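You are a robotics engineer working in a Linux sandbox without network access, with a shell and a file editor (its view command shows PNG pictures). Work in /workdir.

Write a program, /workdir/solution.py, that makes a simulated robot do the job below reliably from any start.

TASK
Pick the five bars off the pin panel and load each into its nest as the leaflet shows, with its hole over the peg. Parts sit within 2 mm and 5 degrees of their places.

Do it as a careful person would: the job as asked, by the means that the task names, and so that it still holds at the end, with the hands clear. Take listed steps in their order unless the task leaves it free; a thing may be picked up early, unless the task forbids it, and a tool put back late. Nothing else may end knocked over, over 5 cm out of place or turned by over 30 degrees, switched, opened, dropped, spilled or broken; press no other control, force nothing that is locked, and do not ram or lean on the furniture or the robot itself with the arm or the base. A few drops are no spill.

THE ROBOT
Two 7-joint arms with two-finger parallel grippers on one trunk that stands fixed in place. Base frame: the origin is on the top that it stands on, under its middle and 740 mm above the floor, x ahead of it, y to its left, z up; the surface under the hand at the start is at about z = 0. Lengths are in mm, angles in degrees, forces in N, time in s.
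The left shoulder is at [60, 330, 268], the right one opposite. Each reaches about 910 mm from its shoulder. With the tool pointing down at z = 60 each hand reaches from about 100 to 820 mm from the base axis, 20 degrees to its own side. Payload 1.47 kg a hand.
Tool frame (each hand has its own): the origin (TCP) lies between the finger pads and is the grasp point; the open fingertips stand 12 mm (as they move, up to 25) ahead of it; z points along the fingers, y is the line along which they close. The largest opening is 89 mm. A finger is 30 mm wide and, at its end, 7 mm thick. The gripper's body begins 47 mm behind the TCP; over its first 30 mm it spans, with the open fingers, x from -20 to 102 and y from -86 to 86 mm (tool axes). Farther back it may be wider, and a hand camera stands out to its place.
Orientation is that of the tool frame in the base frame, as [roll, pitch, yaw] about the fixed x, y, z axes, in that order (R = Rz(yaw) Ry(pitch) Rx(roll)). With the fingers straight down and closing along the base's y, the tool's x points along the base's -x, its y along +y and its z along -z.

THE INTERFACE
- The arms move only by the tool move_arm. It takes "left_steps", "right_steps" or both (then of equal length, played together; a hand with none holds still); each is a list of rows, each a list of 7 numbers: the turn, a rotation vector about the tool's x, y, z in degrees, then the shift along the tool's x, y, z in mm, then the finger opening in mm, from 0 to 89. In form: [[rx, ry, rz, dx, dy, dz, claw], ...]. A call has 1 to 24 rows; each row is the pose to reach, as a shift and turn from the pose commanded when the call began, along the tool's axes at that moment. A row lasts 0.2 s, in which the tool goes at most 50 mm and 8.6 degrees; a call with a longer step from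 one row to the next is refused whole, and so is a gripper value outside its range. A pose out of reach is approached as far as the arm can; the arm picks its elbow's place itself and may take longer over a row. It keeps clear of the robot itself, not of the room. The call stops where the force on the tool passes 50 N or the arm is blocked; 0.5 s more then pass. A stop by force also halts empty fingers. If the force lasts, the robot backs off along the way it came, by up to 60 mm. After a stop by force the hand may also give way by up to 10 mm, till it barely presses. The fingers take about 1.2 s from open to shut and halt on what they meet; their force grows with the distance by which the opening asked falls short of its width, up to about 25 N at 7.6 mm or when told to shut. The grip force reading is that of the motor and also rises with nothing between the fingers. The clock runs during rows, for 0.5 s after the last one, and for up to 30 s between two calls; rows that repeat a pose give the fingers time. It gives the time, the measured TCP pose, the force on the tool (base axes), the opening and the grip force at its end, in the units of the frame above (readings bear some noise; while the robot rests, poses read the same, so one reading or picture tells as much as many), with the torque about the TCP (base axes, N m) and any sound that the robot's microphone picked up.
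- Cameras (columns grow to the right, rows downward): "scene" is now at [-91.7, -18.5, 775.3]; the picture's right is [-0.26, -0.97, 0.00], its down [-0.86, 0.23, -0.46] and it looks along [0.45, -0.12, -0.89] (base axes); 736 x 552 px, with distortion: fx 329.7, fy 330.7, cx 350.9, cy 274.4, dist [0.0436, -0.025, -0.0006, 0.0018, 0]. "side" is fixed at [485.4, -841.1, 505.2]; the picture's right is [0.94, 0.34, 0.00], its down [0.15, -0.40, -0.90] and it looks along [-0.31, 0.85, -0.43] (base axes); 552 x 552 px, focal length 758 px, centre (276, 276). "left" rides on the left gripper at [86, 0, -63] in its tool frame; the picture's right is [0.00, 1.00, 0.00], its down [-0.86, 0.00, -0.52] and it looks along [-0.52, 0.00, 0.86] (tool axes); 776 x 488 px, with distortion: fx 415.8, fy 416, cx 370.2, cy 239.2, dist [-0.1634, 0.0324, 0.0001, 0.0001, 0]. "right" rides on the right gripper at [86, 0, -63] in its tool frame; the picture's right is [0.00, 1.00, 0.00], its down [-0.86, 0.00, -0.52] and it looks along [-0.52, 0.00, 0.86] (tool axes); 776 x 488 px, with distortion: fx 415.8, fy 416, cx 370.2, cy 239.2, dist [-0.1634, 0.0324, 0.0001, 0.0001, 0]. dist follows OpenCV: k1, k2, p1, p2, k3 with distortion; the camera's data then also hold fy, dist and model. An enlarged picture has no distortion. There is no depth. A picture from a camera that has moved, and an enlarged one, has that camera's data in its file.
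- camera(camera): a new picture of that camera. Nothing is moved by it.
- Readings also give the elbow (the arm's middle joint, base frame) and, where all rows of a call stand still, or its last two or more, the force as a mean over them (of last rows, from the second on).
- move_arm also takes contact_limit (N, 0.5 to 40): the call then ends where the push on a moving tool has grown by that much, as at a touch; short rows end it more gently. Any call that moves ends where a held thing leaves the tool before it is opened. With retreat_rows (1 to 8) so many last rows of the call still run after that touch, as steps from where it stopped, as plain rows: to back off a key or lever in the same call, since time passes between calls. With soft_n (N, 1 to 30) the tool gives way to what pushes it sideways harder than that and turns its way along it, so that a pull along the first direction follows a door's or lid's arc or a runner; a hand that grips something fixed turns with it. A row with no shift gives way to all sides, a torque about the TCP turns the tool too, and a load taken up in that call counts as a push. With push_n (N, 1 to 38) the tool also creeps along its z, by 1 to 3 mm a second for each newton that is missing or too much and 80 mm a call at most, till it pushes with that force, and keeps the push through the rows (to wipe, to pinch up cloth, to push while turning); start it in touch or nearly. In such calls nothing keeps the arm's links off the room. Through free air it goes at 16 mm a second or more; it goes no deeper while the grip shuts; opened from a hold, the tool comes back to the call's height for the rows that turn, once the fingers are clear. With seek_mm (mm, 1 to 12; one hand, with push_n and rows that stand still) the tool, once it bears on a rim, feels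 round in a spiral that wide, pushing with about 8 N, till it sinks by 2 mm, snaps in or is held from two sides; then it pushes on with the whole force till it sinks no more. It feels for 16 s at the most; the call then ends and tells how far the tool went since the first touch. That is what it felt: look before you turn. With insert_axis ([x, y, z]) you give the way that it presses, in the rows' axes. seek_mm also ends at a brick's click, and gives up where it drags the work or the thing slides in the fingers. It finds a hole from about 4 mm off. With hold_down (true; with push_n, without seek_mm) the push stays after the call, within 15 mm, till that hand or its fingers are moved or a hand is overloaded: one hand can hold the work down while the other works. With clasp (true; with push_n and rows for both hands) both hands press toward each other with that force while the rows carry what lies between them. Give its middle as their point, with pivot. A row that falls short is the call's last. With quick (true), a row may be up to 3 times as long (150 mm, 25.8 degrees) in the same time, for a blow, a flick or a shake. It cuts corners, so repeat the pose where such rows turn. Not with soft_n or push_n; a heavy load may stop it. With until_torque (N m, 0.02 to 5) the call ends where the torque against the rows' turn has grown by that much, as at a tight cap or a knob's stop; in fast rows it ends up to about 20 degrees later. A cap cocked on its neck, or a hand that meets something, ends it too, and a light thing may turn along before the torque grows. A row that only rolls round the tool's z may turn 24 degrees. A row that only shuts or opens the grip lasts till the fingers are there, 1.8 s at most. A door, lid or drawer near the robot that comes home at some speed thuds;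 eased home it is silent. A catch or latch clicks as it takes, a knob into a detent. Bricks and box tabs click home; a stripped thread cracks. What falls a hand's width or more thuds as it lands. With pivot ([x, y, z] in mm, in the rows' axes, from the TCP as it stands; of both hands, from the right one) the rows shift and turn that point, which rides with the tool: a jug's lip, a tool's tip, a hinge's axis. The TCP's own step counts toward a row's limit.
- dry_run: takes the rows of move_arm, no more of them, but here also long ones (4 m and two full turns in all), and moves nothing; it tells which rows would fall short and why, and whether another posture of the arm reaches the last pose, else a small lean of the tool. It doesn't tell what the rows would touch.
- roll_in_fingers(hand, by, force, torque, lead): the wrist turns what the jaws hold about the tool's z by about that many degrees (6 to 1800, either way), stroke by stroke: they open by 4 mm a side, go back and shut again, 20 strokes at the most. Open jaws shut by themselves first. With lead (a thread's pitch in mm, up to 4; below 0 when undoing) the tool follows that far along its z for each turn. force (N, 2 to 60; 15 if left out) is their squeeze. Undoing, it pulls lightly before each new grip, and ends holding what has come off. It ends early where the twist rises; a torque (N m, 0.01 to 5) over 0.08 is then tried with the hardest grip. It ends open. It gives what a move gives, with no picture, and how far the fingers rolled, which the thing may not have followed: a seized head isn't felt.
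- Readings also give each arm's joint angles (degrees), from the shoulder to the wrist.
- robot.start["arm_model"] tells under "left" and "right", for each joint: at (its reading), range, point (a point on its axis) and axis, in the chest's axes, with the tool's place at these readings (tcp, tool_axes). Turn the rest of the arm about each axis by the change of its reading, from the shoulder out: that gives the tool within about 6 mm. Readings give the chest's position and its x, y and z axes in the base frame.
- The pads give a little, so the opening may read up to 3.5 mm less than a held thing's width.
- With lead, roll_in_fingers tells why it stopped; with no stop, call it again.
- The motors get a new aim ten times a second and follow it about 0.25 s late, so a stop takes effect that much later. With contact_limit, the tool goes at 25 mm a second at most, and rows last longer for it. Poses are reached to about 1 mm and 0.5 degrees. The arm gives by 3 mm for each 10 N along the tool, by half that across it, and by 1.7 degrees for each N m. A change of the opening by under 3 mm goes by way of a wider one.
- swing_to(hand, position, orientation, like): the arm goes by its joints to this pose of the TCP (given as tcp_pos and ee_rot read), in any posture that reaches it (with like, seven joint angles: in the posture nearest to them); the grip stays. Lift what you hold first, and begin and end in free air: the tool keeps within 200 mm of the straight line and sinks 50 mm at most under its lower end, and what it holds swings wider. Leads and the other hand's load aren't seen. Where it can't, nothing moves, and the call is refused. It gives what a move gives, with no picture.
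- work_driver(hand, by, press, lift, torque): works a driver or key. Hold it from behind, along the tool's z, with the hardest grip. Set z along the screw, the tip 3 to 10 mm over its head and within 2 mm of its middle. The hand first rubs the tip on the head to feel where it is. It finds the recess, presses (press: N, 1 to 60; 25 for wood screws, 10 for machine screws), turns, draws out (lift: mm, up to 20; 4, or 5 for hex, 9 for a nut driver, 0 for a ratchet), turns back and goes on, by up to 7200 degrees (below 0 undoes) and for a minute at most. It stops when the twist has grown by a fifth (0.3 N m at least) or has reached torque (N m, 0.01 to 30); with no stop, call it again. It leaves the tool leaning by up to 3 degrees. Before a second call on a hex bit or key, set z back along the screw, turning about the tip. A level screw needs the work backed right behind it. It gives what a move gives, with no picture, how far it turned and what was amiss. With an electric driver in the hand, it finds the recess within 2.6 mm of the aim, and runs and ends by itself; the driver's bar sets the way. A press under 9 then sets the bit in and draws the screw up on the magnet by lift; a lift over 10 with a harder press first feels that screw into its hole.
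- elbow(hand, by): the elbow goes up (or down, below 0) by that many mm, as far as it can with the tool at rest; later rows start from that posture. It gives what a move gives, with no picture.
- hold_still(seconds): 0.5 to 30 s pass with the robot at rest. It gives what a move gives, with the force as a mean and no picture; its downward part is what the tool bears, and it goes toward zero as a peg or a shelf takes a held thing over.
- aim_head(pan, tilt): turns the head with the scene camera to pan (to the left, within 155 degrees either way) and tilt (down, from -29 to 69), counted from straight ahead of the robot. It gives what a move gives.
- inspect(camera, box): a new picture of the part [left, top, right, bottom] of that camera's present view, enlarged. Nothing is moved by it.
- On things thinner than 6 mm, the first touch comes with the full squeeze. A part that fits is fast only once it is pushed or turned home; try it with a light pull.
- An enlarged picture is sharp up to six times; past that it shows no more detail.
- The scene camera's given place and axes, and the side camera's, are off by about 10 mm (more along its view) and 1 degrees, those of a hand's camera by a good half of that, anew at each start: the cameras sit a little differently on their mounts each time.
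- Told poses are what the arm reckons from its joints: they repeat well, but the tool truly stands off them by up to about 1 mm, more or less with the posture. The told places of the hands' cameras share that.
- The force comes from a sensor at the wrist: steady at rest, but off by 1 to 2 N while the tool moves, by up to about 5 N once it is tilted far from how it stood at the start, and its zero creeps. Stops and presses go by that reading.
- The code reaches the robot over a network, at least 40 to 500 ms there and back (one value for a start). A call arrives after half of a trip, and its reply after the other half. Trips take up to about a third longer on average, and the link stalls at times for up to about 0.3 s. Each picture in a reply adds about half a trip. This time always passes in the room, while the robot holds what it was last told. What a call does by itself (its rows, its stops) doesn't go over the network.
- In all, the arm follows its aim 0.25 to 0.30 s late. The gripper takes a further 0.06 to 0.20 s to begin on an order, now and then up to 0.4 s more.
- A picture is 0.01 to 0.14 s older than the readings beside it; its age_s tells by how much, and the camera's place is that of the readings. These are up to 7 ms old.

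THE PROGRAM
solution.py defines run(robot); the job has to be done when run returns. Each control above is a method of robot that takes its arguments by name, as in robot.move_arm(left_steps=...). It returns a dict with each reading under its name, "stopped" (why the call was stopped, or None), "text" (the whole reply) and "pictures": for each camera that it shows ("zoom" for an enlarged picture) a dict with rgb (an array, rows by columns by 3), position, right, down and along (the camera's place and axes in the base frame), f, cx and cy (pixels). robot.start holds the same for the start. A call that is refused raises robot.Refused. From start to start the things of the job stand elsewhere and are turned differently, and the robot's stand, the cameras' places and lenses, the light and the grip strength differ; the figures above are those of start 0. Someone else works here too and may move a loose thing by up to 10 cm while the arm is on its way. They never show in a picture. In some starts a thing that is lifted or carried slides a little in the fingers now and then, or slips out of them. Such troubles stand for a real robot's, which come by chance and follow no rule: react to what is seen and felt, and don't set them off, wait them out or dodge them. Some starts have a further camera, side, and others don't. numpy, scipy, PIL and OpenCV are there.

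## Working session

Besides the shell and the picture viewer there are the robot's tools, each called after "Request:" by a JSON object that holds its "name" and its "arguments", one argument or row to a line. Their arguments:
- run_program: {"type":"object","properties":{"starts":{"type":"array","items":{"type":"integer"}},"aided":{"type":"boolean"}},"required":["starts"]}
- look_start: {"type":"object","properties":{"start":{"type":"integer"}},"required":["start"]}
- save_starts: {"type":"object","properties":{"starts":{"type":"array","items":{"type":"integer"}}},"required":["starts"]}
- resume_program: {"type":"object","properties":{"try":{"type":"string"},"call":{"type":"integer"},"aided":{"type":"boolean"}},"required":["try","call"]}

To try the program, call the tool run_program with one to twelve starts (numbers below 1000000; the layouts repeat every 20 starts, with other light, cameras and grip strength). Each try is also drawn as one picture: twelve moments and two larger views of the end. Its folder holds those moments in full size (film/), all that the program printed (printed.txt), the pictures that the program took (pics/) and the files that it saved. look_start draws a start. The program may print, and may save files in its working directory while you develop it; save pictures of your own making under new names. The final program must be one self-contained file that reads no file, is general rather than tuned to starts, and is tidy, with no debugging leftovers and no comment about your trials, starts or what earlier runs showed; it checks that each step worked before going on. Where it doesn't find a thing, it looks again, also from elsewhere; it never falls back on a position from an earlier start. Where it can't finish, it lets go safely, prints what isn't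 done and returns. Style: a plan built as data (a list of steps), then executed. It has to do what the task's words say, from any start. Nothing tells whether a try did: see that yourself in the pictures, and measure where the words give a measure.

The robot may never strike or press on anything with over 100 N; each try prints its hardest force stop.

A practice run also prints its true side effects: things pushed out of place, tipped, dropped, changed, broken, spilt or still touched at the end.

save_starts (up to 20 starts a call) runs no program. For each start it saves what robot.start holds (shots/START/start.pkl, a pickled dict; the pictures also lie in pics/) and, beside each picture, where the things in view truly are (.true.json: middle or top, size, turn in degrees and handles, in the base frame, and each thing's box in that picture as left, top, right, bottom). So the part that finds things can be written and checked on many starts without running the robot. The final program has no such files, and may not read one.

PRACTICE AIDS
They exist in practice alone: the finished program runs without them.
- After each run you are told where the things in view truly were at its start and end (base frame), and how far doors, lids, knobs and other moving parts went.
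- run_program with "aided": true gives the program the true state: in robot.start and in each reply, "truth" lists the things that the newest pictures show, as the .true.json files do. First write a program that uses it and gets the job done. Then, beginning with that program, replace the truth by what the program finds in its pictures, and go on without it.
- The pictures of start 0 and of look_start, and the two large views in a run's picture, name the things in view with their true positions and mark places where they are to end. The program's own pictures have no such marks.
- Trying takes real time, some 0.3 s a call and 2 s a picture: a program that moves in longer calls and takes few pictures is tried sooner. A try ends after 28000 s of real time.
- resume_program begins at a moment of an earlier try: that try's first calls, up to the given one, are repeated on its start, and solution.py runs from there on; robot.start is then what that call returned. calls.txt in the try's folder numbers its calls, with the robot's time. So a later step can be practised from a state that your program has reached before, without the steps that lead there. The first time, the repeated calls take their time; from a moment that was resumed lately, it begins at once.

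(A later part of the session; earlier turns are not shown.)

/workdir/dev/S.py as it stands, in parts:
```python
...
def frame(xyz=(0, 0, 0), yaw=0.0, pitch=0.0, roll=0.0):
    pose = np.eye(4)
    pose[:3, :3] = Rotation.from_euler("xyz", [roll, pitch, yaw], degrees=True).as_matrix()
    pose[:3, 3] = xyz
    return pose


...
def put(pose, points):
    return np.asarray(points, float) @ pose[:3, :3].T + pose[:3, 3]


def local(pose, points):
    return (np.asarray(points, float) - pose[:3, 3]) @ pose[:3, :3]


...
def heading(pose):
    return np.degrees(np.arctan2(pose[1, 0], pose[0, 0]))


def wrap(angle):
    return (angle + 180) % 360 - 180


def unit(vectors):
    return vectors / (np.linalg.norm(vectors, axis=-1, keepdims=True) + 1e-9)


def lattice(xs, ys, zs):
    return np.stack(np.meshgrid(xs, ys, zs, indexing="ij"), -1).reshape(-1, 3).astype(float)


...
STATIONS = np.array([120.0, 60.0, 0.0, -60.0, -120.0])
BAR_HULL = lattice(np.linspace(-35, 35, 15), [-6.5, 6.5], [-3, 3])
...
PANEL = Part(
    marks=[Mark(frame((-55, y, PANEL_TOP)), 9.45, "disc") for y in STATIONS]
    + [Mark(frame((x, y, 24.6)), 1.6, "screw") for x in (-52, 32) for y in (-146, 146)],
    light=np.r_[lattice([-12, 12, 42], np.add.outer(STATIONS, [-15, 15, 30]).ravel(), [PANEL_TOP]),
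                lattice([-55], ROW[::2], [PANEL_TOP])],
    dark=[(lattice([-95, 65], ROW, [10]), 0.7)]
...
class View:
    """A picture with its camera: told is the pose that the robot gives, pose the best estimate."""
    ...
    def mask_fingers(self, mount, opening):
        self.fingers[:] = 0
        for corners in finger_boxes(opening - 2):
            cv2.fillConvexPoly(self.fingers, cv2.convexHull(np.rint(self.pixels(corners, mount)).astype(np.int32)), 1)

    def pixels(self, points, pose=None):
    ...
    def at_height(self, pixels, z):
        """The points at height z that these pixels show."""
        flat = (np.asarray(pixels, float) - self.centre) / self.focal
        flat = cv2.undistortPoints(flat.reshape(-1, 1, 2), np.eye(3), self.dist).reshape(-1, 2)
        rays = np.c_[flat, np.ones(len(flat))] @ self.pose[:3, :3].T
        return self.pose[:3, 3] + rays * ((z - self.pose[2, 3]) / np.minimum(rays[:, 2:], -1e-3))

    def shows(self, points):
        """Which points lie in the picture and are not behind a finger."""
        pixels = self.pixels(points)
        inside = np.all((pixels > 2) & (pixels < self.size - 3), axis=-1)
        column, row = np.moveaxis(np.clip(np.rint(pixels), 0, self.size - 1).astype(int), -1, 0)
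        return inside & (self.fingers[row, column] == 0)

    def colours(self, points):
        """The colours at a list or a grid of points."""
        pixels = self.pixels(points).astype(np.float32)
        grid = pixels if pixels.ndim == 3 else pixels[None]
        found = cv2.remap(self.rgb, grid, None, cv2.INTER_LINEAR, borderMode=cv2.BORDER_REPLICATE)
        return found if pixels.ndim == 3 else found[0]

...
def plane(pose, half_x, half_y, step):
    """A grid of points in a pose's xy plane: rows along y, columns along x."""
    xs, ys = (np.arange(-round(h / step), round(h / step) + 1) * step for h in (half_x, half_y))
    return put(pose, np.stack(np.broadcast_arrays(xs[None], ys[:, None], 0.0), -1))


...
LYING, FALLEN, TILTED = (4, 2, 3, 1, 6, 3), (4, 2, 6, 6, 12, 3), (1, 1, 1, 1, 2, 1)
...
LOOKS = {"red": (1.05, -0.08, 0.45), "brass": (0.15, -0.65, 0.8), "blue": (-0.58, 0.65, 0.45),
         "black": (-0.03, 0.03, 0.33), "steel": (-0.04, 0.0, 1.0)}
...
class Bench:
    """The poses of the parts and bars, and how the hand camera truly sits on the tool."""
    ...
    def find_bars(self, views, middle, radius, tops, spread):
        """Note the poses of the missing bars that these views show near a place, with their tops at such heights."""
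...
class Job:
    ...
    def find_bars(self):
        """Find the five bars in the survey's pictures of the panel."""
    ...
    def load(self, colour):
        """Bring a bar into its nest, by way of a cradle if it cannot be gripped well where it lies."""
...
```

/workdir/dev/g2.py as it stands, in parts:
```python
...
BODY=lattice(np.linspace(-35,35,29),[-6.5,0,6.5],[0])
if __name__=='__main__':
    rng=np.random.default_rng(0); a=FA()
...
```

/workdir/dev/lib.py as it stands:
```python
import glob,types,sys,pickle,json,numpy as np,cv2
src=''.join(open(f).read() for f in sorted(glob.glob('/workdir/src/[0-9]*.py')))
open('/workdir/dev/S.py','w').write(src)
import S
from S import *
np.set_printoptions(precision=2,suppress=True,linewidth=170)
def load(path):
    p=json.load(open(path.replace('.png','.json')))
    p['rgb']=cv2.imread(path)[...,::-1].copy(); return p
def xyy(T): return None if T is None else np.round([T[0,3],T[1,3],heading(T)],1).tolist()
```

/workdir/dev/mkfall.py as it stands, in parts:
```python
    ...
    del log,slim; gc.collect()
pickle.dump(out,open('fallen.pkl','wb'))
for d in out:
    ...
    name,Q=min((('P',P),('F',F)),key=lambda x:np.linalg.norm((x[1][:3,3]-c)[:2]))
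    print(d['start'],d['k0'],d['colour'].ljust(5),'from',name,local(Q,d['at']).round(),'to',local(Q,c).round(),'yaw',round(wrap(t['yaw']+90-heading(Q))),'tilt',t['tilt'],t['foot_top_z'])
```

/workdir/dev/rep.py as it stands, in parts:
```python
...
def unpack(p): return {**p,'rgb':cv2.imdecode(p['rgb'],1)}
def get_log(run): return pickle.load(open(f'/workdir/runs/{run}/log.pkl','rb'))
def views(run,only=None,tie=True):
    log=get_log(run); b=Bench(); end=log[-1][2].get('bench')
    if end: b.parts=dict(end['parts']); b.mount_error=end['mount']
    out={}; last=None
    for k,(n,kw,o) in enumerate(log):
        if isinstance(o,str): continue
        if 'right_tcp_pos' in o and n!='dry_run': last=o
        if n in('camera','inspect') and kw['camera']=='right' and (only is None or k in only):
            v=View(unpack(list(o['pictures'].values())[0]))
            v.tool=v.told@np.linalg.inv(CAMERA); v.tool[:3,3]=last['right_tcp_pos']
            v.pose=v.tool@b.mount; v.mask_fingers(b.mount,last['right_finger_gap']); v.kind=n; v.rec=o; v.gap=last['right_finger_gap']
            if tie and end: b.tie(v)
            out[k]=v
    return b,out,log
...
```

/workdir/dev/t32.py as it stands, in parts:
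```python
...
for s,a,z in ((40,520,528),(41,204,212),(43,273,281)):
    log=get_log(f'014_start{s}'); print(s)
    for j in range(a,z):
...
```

Request:
{"name": "run_program", "arguments": {
  "starts": [0],
  "aided": true
}}

```text
start 0: the program ran to its end; ended at 242 s after 164 calls; force stops 0; side effects: none; picture: runs/017_start0/film.png
truly, at the start (base frame, mm): drilled brass bar middle [209.0, 98.0, 27.0], turned 87.0 degrees; drilled black bar middle [205.0, 195.0, 34.0], turned -90.0 degrees; drilled blue bar middle [205.0, -45.0, 34.0], turned -90.0 degrees; drilled steel bar middle [205.0, 135.0, 34.0], turned 90.0 degrees; drilled red bar middle [201.0, 37.0, 27.0], turned 90.0 degrees; leaflet middle [521.0, -167.0, 133.0], turned -96.0 degrees
truly, at the end (base frame, mm): drilled brass bar middle [209.0, 98.0, 27.0], turned 87.0 degrees; drilled black bar middle [222.0, -184.0, 31.0], turned -90.0 degrees; drilled blue bar middle [205.0, -45.0, 34.0], turned -90.0 degrees; drilled steel bar middle [293.0, -25.0, 3.0], turned 92.0 degrees; drilled red bar middle [196.0, 38.0, 27.0], turned 90.0 degrees; leaflet middle [521.0, -167.0, 133.0], turned -96.0 degrees
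before red [([201.0, 37.0, 27.0], 90.0, 0)]
  touched True [ 0.49 -0.69  0.15  0.2   0.1   0.14]
  pressed [-1.0, -1.4, 6.5]
  drag 0 -10.0 0 5 [0.5, 0.0, 2.4] True [ 0.2 -0.2  0. ]
after  red [([201.0, 37.0, 27.0], 90.0, 0)]
before red [([201.0, 37.0, 27.0], 90.0, 0)]
  touched True [ 0.25 -0.55  0.26 -0.17  0.1  -0.25]
  pressed [-0.8, 0.1, 2.0]
  drag -15 10.0 0 5 [-2.5, -1.5, 9.0] True [-8.5  0.4  0. ]
after  red [([196.0, 38.0, 27.0], 90.0, 0)]
  pick steel z 33.9 tip [-1.5  0.  -4.5] lean -15 22.0 to [ 207.67 -334.93   49.03]
   refit steel [ 0.21 -0.04  0.03  0.    0.17  0.08] 1.0 1.0 0.25
   refit steel [ 0.04 -0.02 -0.02  0.    0.08 -0.02] 1.0 1.0 0.35
   grip [ 0.02  0.03 -0.33 -0.07 -0.24 -0.15] 13.1
before steel [([304.0, -26.0, 3.0], 90.0, 0)]
  touched True [ 0.51 -0.11  0.01  0.1  -0.2  -0.02]
  pressed [-1.3, -0.7, 4.7]
  drag 0 20 0 6 [1.1, 0.3, 3.0] False [-19.5   0.5  -0.1]
after  steel [([285.0, -25.0, 3.0], 90.0, 0)]
before steel [([285.0, -25.0, 3.0], 90.0, 0)]
  touched True [-0.08 -0.22  0.21 -0.09  0.   -0.02]
  pressed [-1.0, -1.6, 8.3]
  drag 20 -20 0 6 [1.2, 0.4, 3.0] True [ 7.5  0.1 -0.3]
after  steel [([292.0, -25.0, 3.0], 90.0, 0)]
before steel [([292.0, -25.0, 3.0], 90.0, 0)]
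  touched True [ 0.21 -0.21  0.11  0.2   0.1   0.08]
  pressed [-0.9, -0.8, 6.5]
  drag 0 0 30 10 [-0.4, 0.7, 0.2] True [0.  0.2 0.1]
after  steel [([293.0, -25.0, 3.0], 92.0, 0)]
  pick black z 33.9 tip [ 0.  0. -7.] lean -9 22.0 to [ 207.75 -214.93   49.03]
   refit black [-0.14  0.09  0.   -0.   -0.02 -0.01] 0.93 1.0 0.25
   refit black [-0.05  0.04  0.01  0.01 -0.1  -0.06] 0.9 1.0 0.25
   grip [ 0.4   0.33  0.09 -0.03 -0.24 -0.06] 12.8
before black [([209.0, -186.0, 31.0], -90.0, 0)]
  touched True [ 0.5  -0.23  0.28  0.06 -0.   -0.13]
  pressed [-2.4, -0.9, 7.1]
  drag -15 20 0 6 [-2.5, 0.3, 6.5] False [18.4 -0.1  0. ]
after  black [([227.0, -185.0, 31.0], -90.0, 0)]
before black [([227.0, -185.0, 31.0], -90.0, 0)]
  touched True [ 0.77  0.07  0.11 -0.38  0.2   0.06]
  pressed [-0.8, -1.0, 8.2]
  drag -15 -20 0 12 [-0.7, 0.4, 2.4] True [-7.  -0.1  0.1]
after  black [([222.0, -184.0, 31.0], -90.0, 0)]
```

```bash
cd /workdir/dev; cat > mkfall2.py <<'E'
from rep import *
import gc
F=pickle.load(open('fallen.pkl','rb')); out=[]
def slim(v):
    return dict(pic=list(v.rec['pictures'].values())[0],pose=v.pose,tool=v.tool,gap=v.gap)
for s in (40,41,43,44,46,53):
    log=get_log(f'014_start{s}'); ks=set(); pairs=[]
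    for d in F:
        if d['start']!=s: continue
        cams=[k for k in range(d['k0'],len(log)) if log[k][0]=='camera'][:6]; ks|=set(cams); pairs.append((d,cams))
    end=log[-1][2]['bench']; 
    grey=None; del log; gc.collect()
    b,vs,log=views(f'014_start{s}',ks|set(range(60)))
    P=b.parts['panel']; L=put(P,PANEL.light)
    vv=[v for k,v in vs.items() if k<38 and v.kind=='camera' and v.pose[2,3]<330 and v.shows(P[:3,3][None]+[0,0,30])[0]]
    white=np.median(np.concatenate([v.colours(L)[v.shows(L)] for v in vv]),axis=0)
    for d,cams in pairs:
        c=np.array(d['t']['centre']); use=[]
        for k in cams:
            v=vs[k]; t=[t for t in v.rec['truth'] if d['colour'] in t['name']]
            if v.gap>80 and t and np.linalg.norm(np.array(t[0]['centre'])-c)<2 and v.shows(c[None])[0] and v.pose[2,3]<330: use.append(k)
        if len(use)>=2:
            bars={t['name'].split()[1]:t for k in use[:2] for t in vs[k].rec['truth'] if 'bar' in t['name']}
            out.append(dict(d,views=[slim(vs[k]) for k in use[:2]],white=white,mount=b.mount_error,parts=b.parts,bars=bars))
        else: print('skip',s,d['k0'],len(use))
    del b,vs,log; gc.collect()
pickle.dump(out,open('fallen2.pkl','wb')); print(len(out))
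E
python mkfall2.py; cat > fd.py <<'E'
from rep import *
import time
def cases():
    for d in pickle.load(open('/workdir/dev/fallen2.pkl','rb')):
        b=Bench(); b.parts=dict(d['parts']); b.mount_error=d['mount']; b.white=d['white']; b.head_pan=heading(b.parts['panel'])
        vs=[]
        for s in d['views']:
            v=View(unpack(s['pic'])); v.pose,v.tool=s['pose'],s['tool']; v.mask_fingers(b.mount,s['gap']); vs.append(v)
        b.bars={c:frame(t['centre'],t['yaw']+90) for c,t in {**d['others'],**d['bars']}.items() if c!=d['colour']}
        for c in LOOKS:
            if c!=d['colour'] and c not in b.bars: b.bars[c]=frame((0,900,0))
        spot=np.mean([v.at_height([v.centre+[0,-0.2*416]],25)[0] for v in vs],axis=0)*(1,1,0)
        t=np.array(d['t']['centre'])*(1,1,0)
        if np.linalg.norm(spot-t)>100: spot=t+unit(spot-t)*100
        yield d,b,vs,spot
def verdict(d,B):
    if B is None: return 'MISS'
    t=d['t']; e=B[:3,3]-t['centre']; z=put(B,BAR_HULL)[:,2]; dy=wrap(heading(B)-t['yaw']-90)
    side=abs(t['tilt']-90)<30
    ok=np.linalg.norm(e)<2.5 and (abs(dy)<5 or side) and abs(z.min()-t['foot_top_z'][0])<2.5 and abs(z.max()-t['foot_top_z'][1])<2.5
    return ('ok  ' if ok else 'BAD ')+f'{e.round(1)} dyaw {dy:.0f} z {z.min():.1f} {z.max():.1f}'
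if __name__=='__main__':
  want=[int(a) for a in sys.argv[1:]]
  for i,(d,b,vs,spot) in enumerate(cases()):
    if want and i not in want: continue
    t=time.time(); b.find_bars(vs,spot,125,[6,20,34,52],FALLEN); t=time.time()-t
    print(i,d['start'],d['k0'],d['colour'].ljust(5),'tilt',d['t']['tilt'],d['t']['foot_top_z'],f'{t:.0f}s',verdict(d,b.bars.get(d['colour'])),flush=True)
E
time python fd.py
```

```text
skip 43 434 1
44
0 40 125 blue  tilt 180 [28.0, 34.0] 3s BAD [-0.1  1.1  2.9] dyaw 180 z 30.9 36.9
1 40 170 black tilt 0 [0.0, 6.0] 3s ok  [-0.7 -0.   0. ] dyaw 0 z -0.0 6.0
2 40 214 black tilt 180 [0.0, 6.0] 4s BAD [-0.6 -1.  -0. ] dyaw 180 z -0.0 6.0
3 40 431 steel tilt 0 [32.0, 38.0] 3s ok  [-1.4 -0.6 -0.9] dyaw -0 z 31.0 37.1
4 40 467 red   tilt 180 [0.0, 6.0] 3s BAD [-1.  -0.4  0. ] dyaw 180 z -0.0 6.0
5 40 487 red   tilt 90 [0.0, 13.0] 6s MISS
6 40 910 brass tilt 0 [24.0, 30.0] 3s ok  [-0.5 -0.8 -0.1] dyaw 0 z 23.9 30.0
7 41 54 blue  tilt 0 [0.0, 6.0] 3s ok  [ 0.6 -0.6 -0. ] dyaw -0 z -0.0 6.0
8 41 87 blue  tilt 0 [31.0, 37.0] 3s ok  [ 0.6  0.  -0. ] dyaw -0 z 30.9 37.0
9 41 161 brass tilt 38 [0.0, 48.0] 6s MISS
10 41 709 steel tilt 23 [24.0, 44.0] 7s MISS
11 41 741 red   tilt 0 [24.0, 30.0] 5s ok  [ 0.6 -0.2 -0. ] dyaw -1 z 23.9 30.0
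12 41 768 red   tilt 0 [24.0, 30.0] 4s ok  [ 0.2  0.  -0. ] dyaw 0 z 24.0 30.0
13 41 799 black tilt 172 [24.0, 39.0] 6s MISS
14 41 869 black tilt 41 [31.0, 44.0] 6s MISS
15 43 125 blue  tilt 0 [32.0, 38.0] 4s ok  [-0.3 -0.5 -0.9] dyaw -0 z 31.1 37.2
16 43 156 black tilt 15 [24.0, 38.0] 4s ok  [-0.4  0.1 -0.4] dyaw 1 z 23.3 38.0
17 43 185 black tilt 32 [25.0, 43.0] 4s ok  [ 0.6  0.3 -0.4] dyaw 3 z 24.9 42.2
18 43 483 steel tilt 0 [24.0, 30.0] 4s ok  [-0.   0.5 -0. ] dyaw -0 z 23.9 30.0
19 43 555 red   tilt 0 [0.0, 6.0] 4s ok  [0.4 0.1 0. ] dyaw -0 z -0.0 6.0
20 43 592 red   tilt 0 [0.0, 6.0] 4s ok  [ 0.   0.4 -0. ] dyaw -0 z -0.0 6.0
21 43 618 brass tilt 180 [24.0, 30.0] 4s BAD [ 0.5 -0.3 -0. ] dyaw -180 z 24.0 30.0
22 44 43 brass tilt 0 [37.0, 43.0] 3s BAD [-0.6 -1.  -0.8] dyaw 0 z 34.0 44.4
23 44 100 steel tilt 176 [24.0, 34.0] 4s BAD [-0.3  0.7 -2. ] dyaw 180 z 23.8 30.2
24 44 139 steel tilt 0 [31.0, 37.0] 4s ok  [-0.1  0.3 -0. ] dyaw -0 z 30.9 37.0
25 44 222 red   tilt 0 [0.0, 6.0] 3s ok  [-0.4  0.6 -0. ] dyaw -0 z -0.0 6.0
26 44 247 red   tilt 0 [0.0, 6.0] 3s ok  [-0.   0.4 -0. ] dyaw -0 z -0.0 6.0
27 44 545 blue  tilt 0 [0.0, 6.0] 3s ok  [-0.6  0.2 -0. ] dyaw 0 z -0.0 6.0
28 44 567 blue  tilt 0 [0.0, 6.0] 3s ok  [-0.   0.3 -0. ] dyaw 0 z -0.0 6.0
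29 44 825 black tilt 93 [24.0, 46.0] 7s MISS
30 46 155 blue  tilt 0 [24.0, 30.0] 5s ok  [ 0.2  0.6 -0.1] dyaw 0 z 23.9 29.9
31 46 221 blue  tilt 0 [0.0, 6.0] 4s ok  [-0.1 -0.2 -0.1] dyaw 0 z -0.1 5.9
32 46 324 steel tilt 6 [30.0, 44.0] 3s ok  [ 0.3  0.1 -0.2] dyaw -1 z 30.0 43.6
33 46 348 steel tilt 180 [0.0, 6.0] 4s BAD [-0.6 -0.2  0. ] dyaw 180 z -0.0 6.0
34 46 402 black tilt 0 [0.0, 6.0] 6s MISS
35 46 517 red   tilt 19 [46.0, 61.0] 4s BAD [-0.8 -0.6  0.3] dyaw -1 z 48.9 59.8
36 46 538 red   tilt 0 [32.0, 38.0] 4s ok  [-1.   0.3 -0.9] dyaw -0 z 31.0 37.2
37 46 627 brass tilt 180 [31.0, 37.0] 4s BAD [-0.1  0.1 -0. ] dyaw 179 z 31.0 37.0
38 46 681 brass tilt 0 [24.0, 30.0] 5s ok  [-0.5  0.2 -0. ] dyaw -0 z 24.0 30.0
39 53 39 brass tilt 90 [24.0, 37.0] 7s MISS
40 53 625 black tilt 7 [24.0, 38.0] 4s ok  [-0.1 -0.3  0. ] dyaw 1 z 23.9 38.2
41 53 648 red   tilt 24 [28.0, 39.0] 5s ok  [0.1 0.1 0.3] dyaw -0 z 28.3 38.3
42 53 686 blue  tilt 0 [0.0, 6.0] 4s ok  [-0.6 -0.6 -0. ] dyaw 0 z -0.0 6.0
43 53 723 blue  tilt 180 [0.0, 6.0] 4s BAD [-0.7  0.1  0. ] dyaw 180 z -0.0 6.1
real	3m11.265s
user	3m10.951s
sys	0m0.460s
```

```bash
cd /workdir/dev; cat > fshow.py <<'E'
from fd import *
want=[int(a) for a in sys.argv[1:]]; ims=[]
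for i,(d,b,vs,spot) in enumerate(cases()):
    if i not in want: continue
    row=[]
    for v in vs:
        c=v.pixels(np.array(d['t']['centre'])); im=cv2.getRectSubPix(v.rgb,(171,171),tuple(map(float,c)))[...,::-1]
        im=cv2.resize((255*(np.clip(im,0,255)/255)**0.75).astype(np.uint8),None,fx=1.5,fy=1.5,interpolation=cv2.INTER_CUBIC); cv2.putText(im,str(i),(4,16),0,0.6,(0,255,255),2); row.append(im)
    ims.append(np.hstack(row))
while len(ims)%3: ims.append(ims[0]*0)
cv2.imwrite('a.png',np.vstack([np.hstack(ims[k:k+3]) for k in range(0,len(ims),3)]))
E
python fshow.py 0 5 9 10 13 14 22 23 29 34 39 35
```

```text
(no output)
```

View /workdir/dev/a.png

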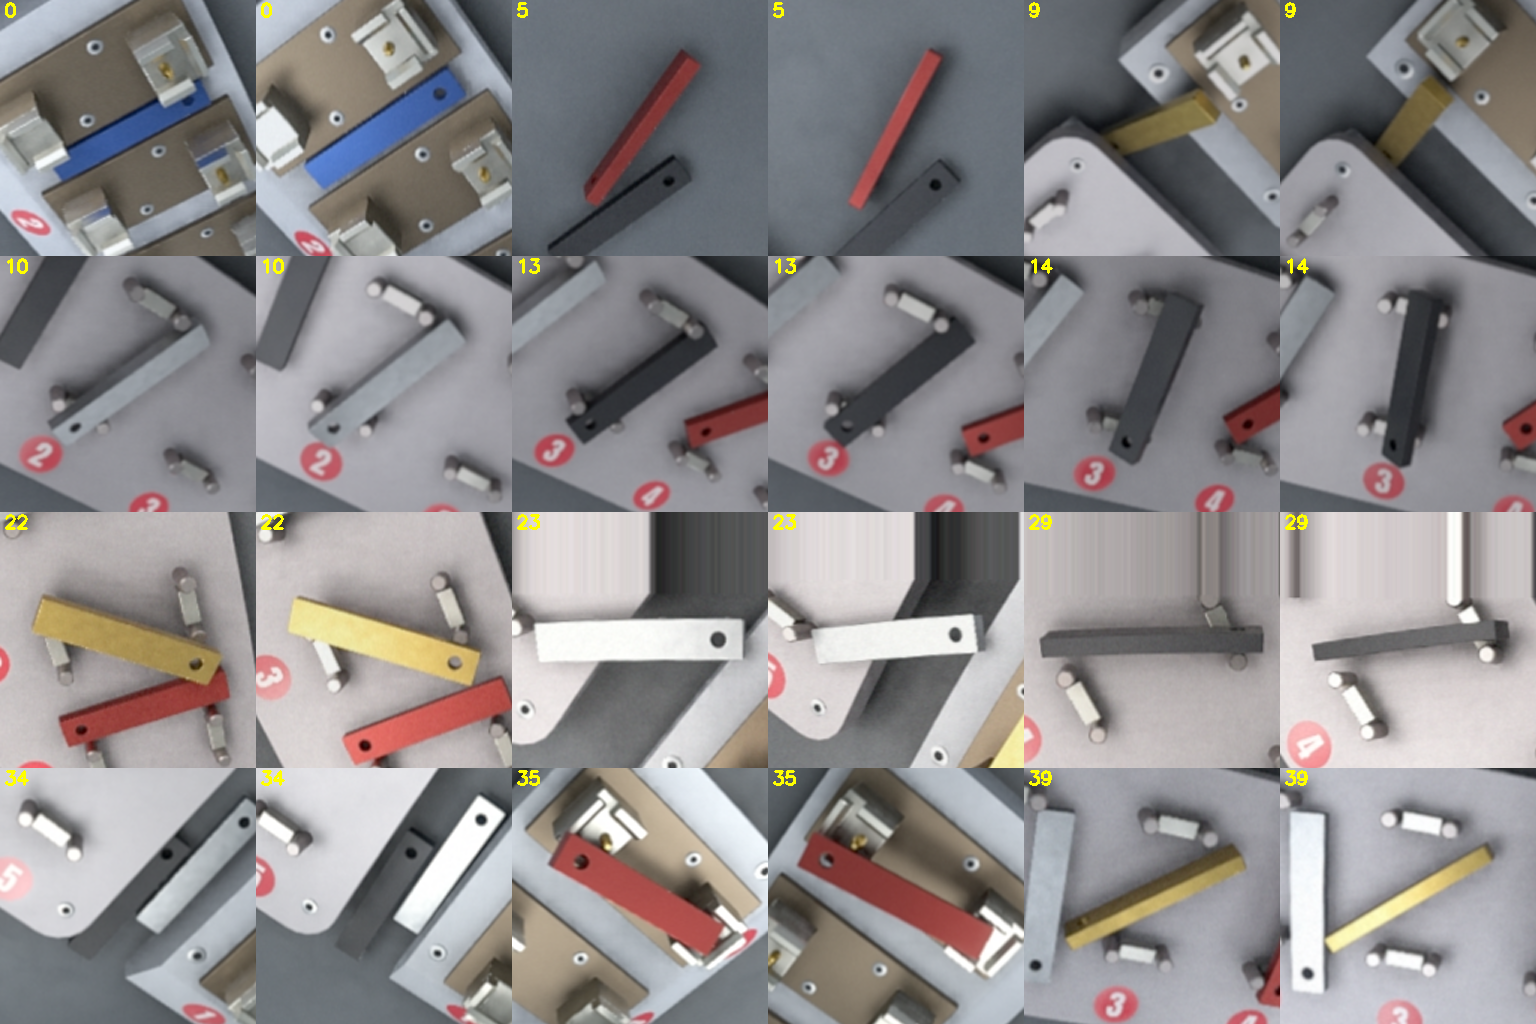

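```bash
cd /workdir/dev; cat > t33.py <<'E'
from rep import *
b,vs,log=views('015_start109'); F=b.parts['fixture']; P=b.parts['panel']
def rect(v,pose,hx,hy,step=0.125):
    g=plane(pose,hx,hy,step); im=v.colours(g); im[~v.shows(g)]*=0.4
    im=(255*(np.clip(im,0,255)/255)**0.9).astype(np.uint8)[...,::-1].copy()
    for x in range(-int(hx)//5*5,int(hx)+1,5):
        for y in range(-int(hy)//5*5,int(hy)+1,5): cv2.circle(im,(int((x+hx)/step),int((y+hy)/step)),2 if x%10==0 and y%10==0 else 1,(0,0,255) if x==0 or y==0 else (0,255,0),-1)
    return im
c=[]
for k,v in vs.items():
    if v.kind!='camera': continue
    for n,y in enumerate(STATIONS):
        for x in (-30,30):
            p=put(F,(x,y,50)); d=v.pose[:3,3]-p
            if v.shows(put(F,lattice([x-14,x+14],[y-14,y+14],[50]))).all() and not any(np.linalg.norm(B[:3,3]-put(F,(0,y,49)))<5 for B in v.rec['bench']['bars'].values()): c.append((np.linalg.norm(d[:2])/d[2]+np.linalg.norm(d)/300,k,x,y,local(F,v.pose[:3,3])-(x,y,0)))
rows=[]
for X in (-30,30):
    cc=sorted([a for a in c if a[2]==X],key=lambda a:a[0])[:2]; print(cc)
    rows.append(np.hstack([rect(vs[k],F@frame((x,y,z)),20,20) for _,k,x,y,_2 in cc for z in (54,46)]))
k=[k for k,v in vs.items() if v.kind=='camera'][3]
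r=[rect(vs[k],F@frame((0,-100,z)),80,80,0.25) for z in (28,0)]
cv2.imwrite('a.png',np.vstack([np.vstack(rows)[:,:1282],np.hstack(r)[:,:1282]])); print(local(F,vs[k].pose[:3,3]))
E
python t33.py
```

```text
[(np.float64(0.8861350469716656), 170, -30, np.float64(60.0), array([-54.13,  -0.27, 186.83])), (np.float64(0.898600810106167), 205, -30, np.float64(60.0), array([-55.52,   0.19, 190.09]))]
[(np.float64(1.1352912228657535), 17, 30, np.float64(0.0), array([ 84.87,   4.94, 228.38])), (np.float64(1.1839665599122071), 139, 30, np.float64(-120.0), array([ 79.39,   0.51, 157.49]))]
[114.87   4.94 228.38]
```

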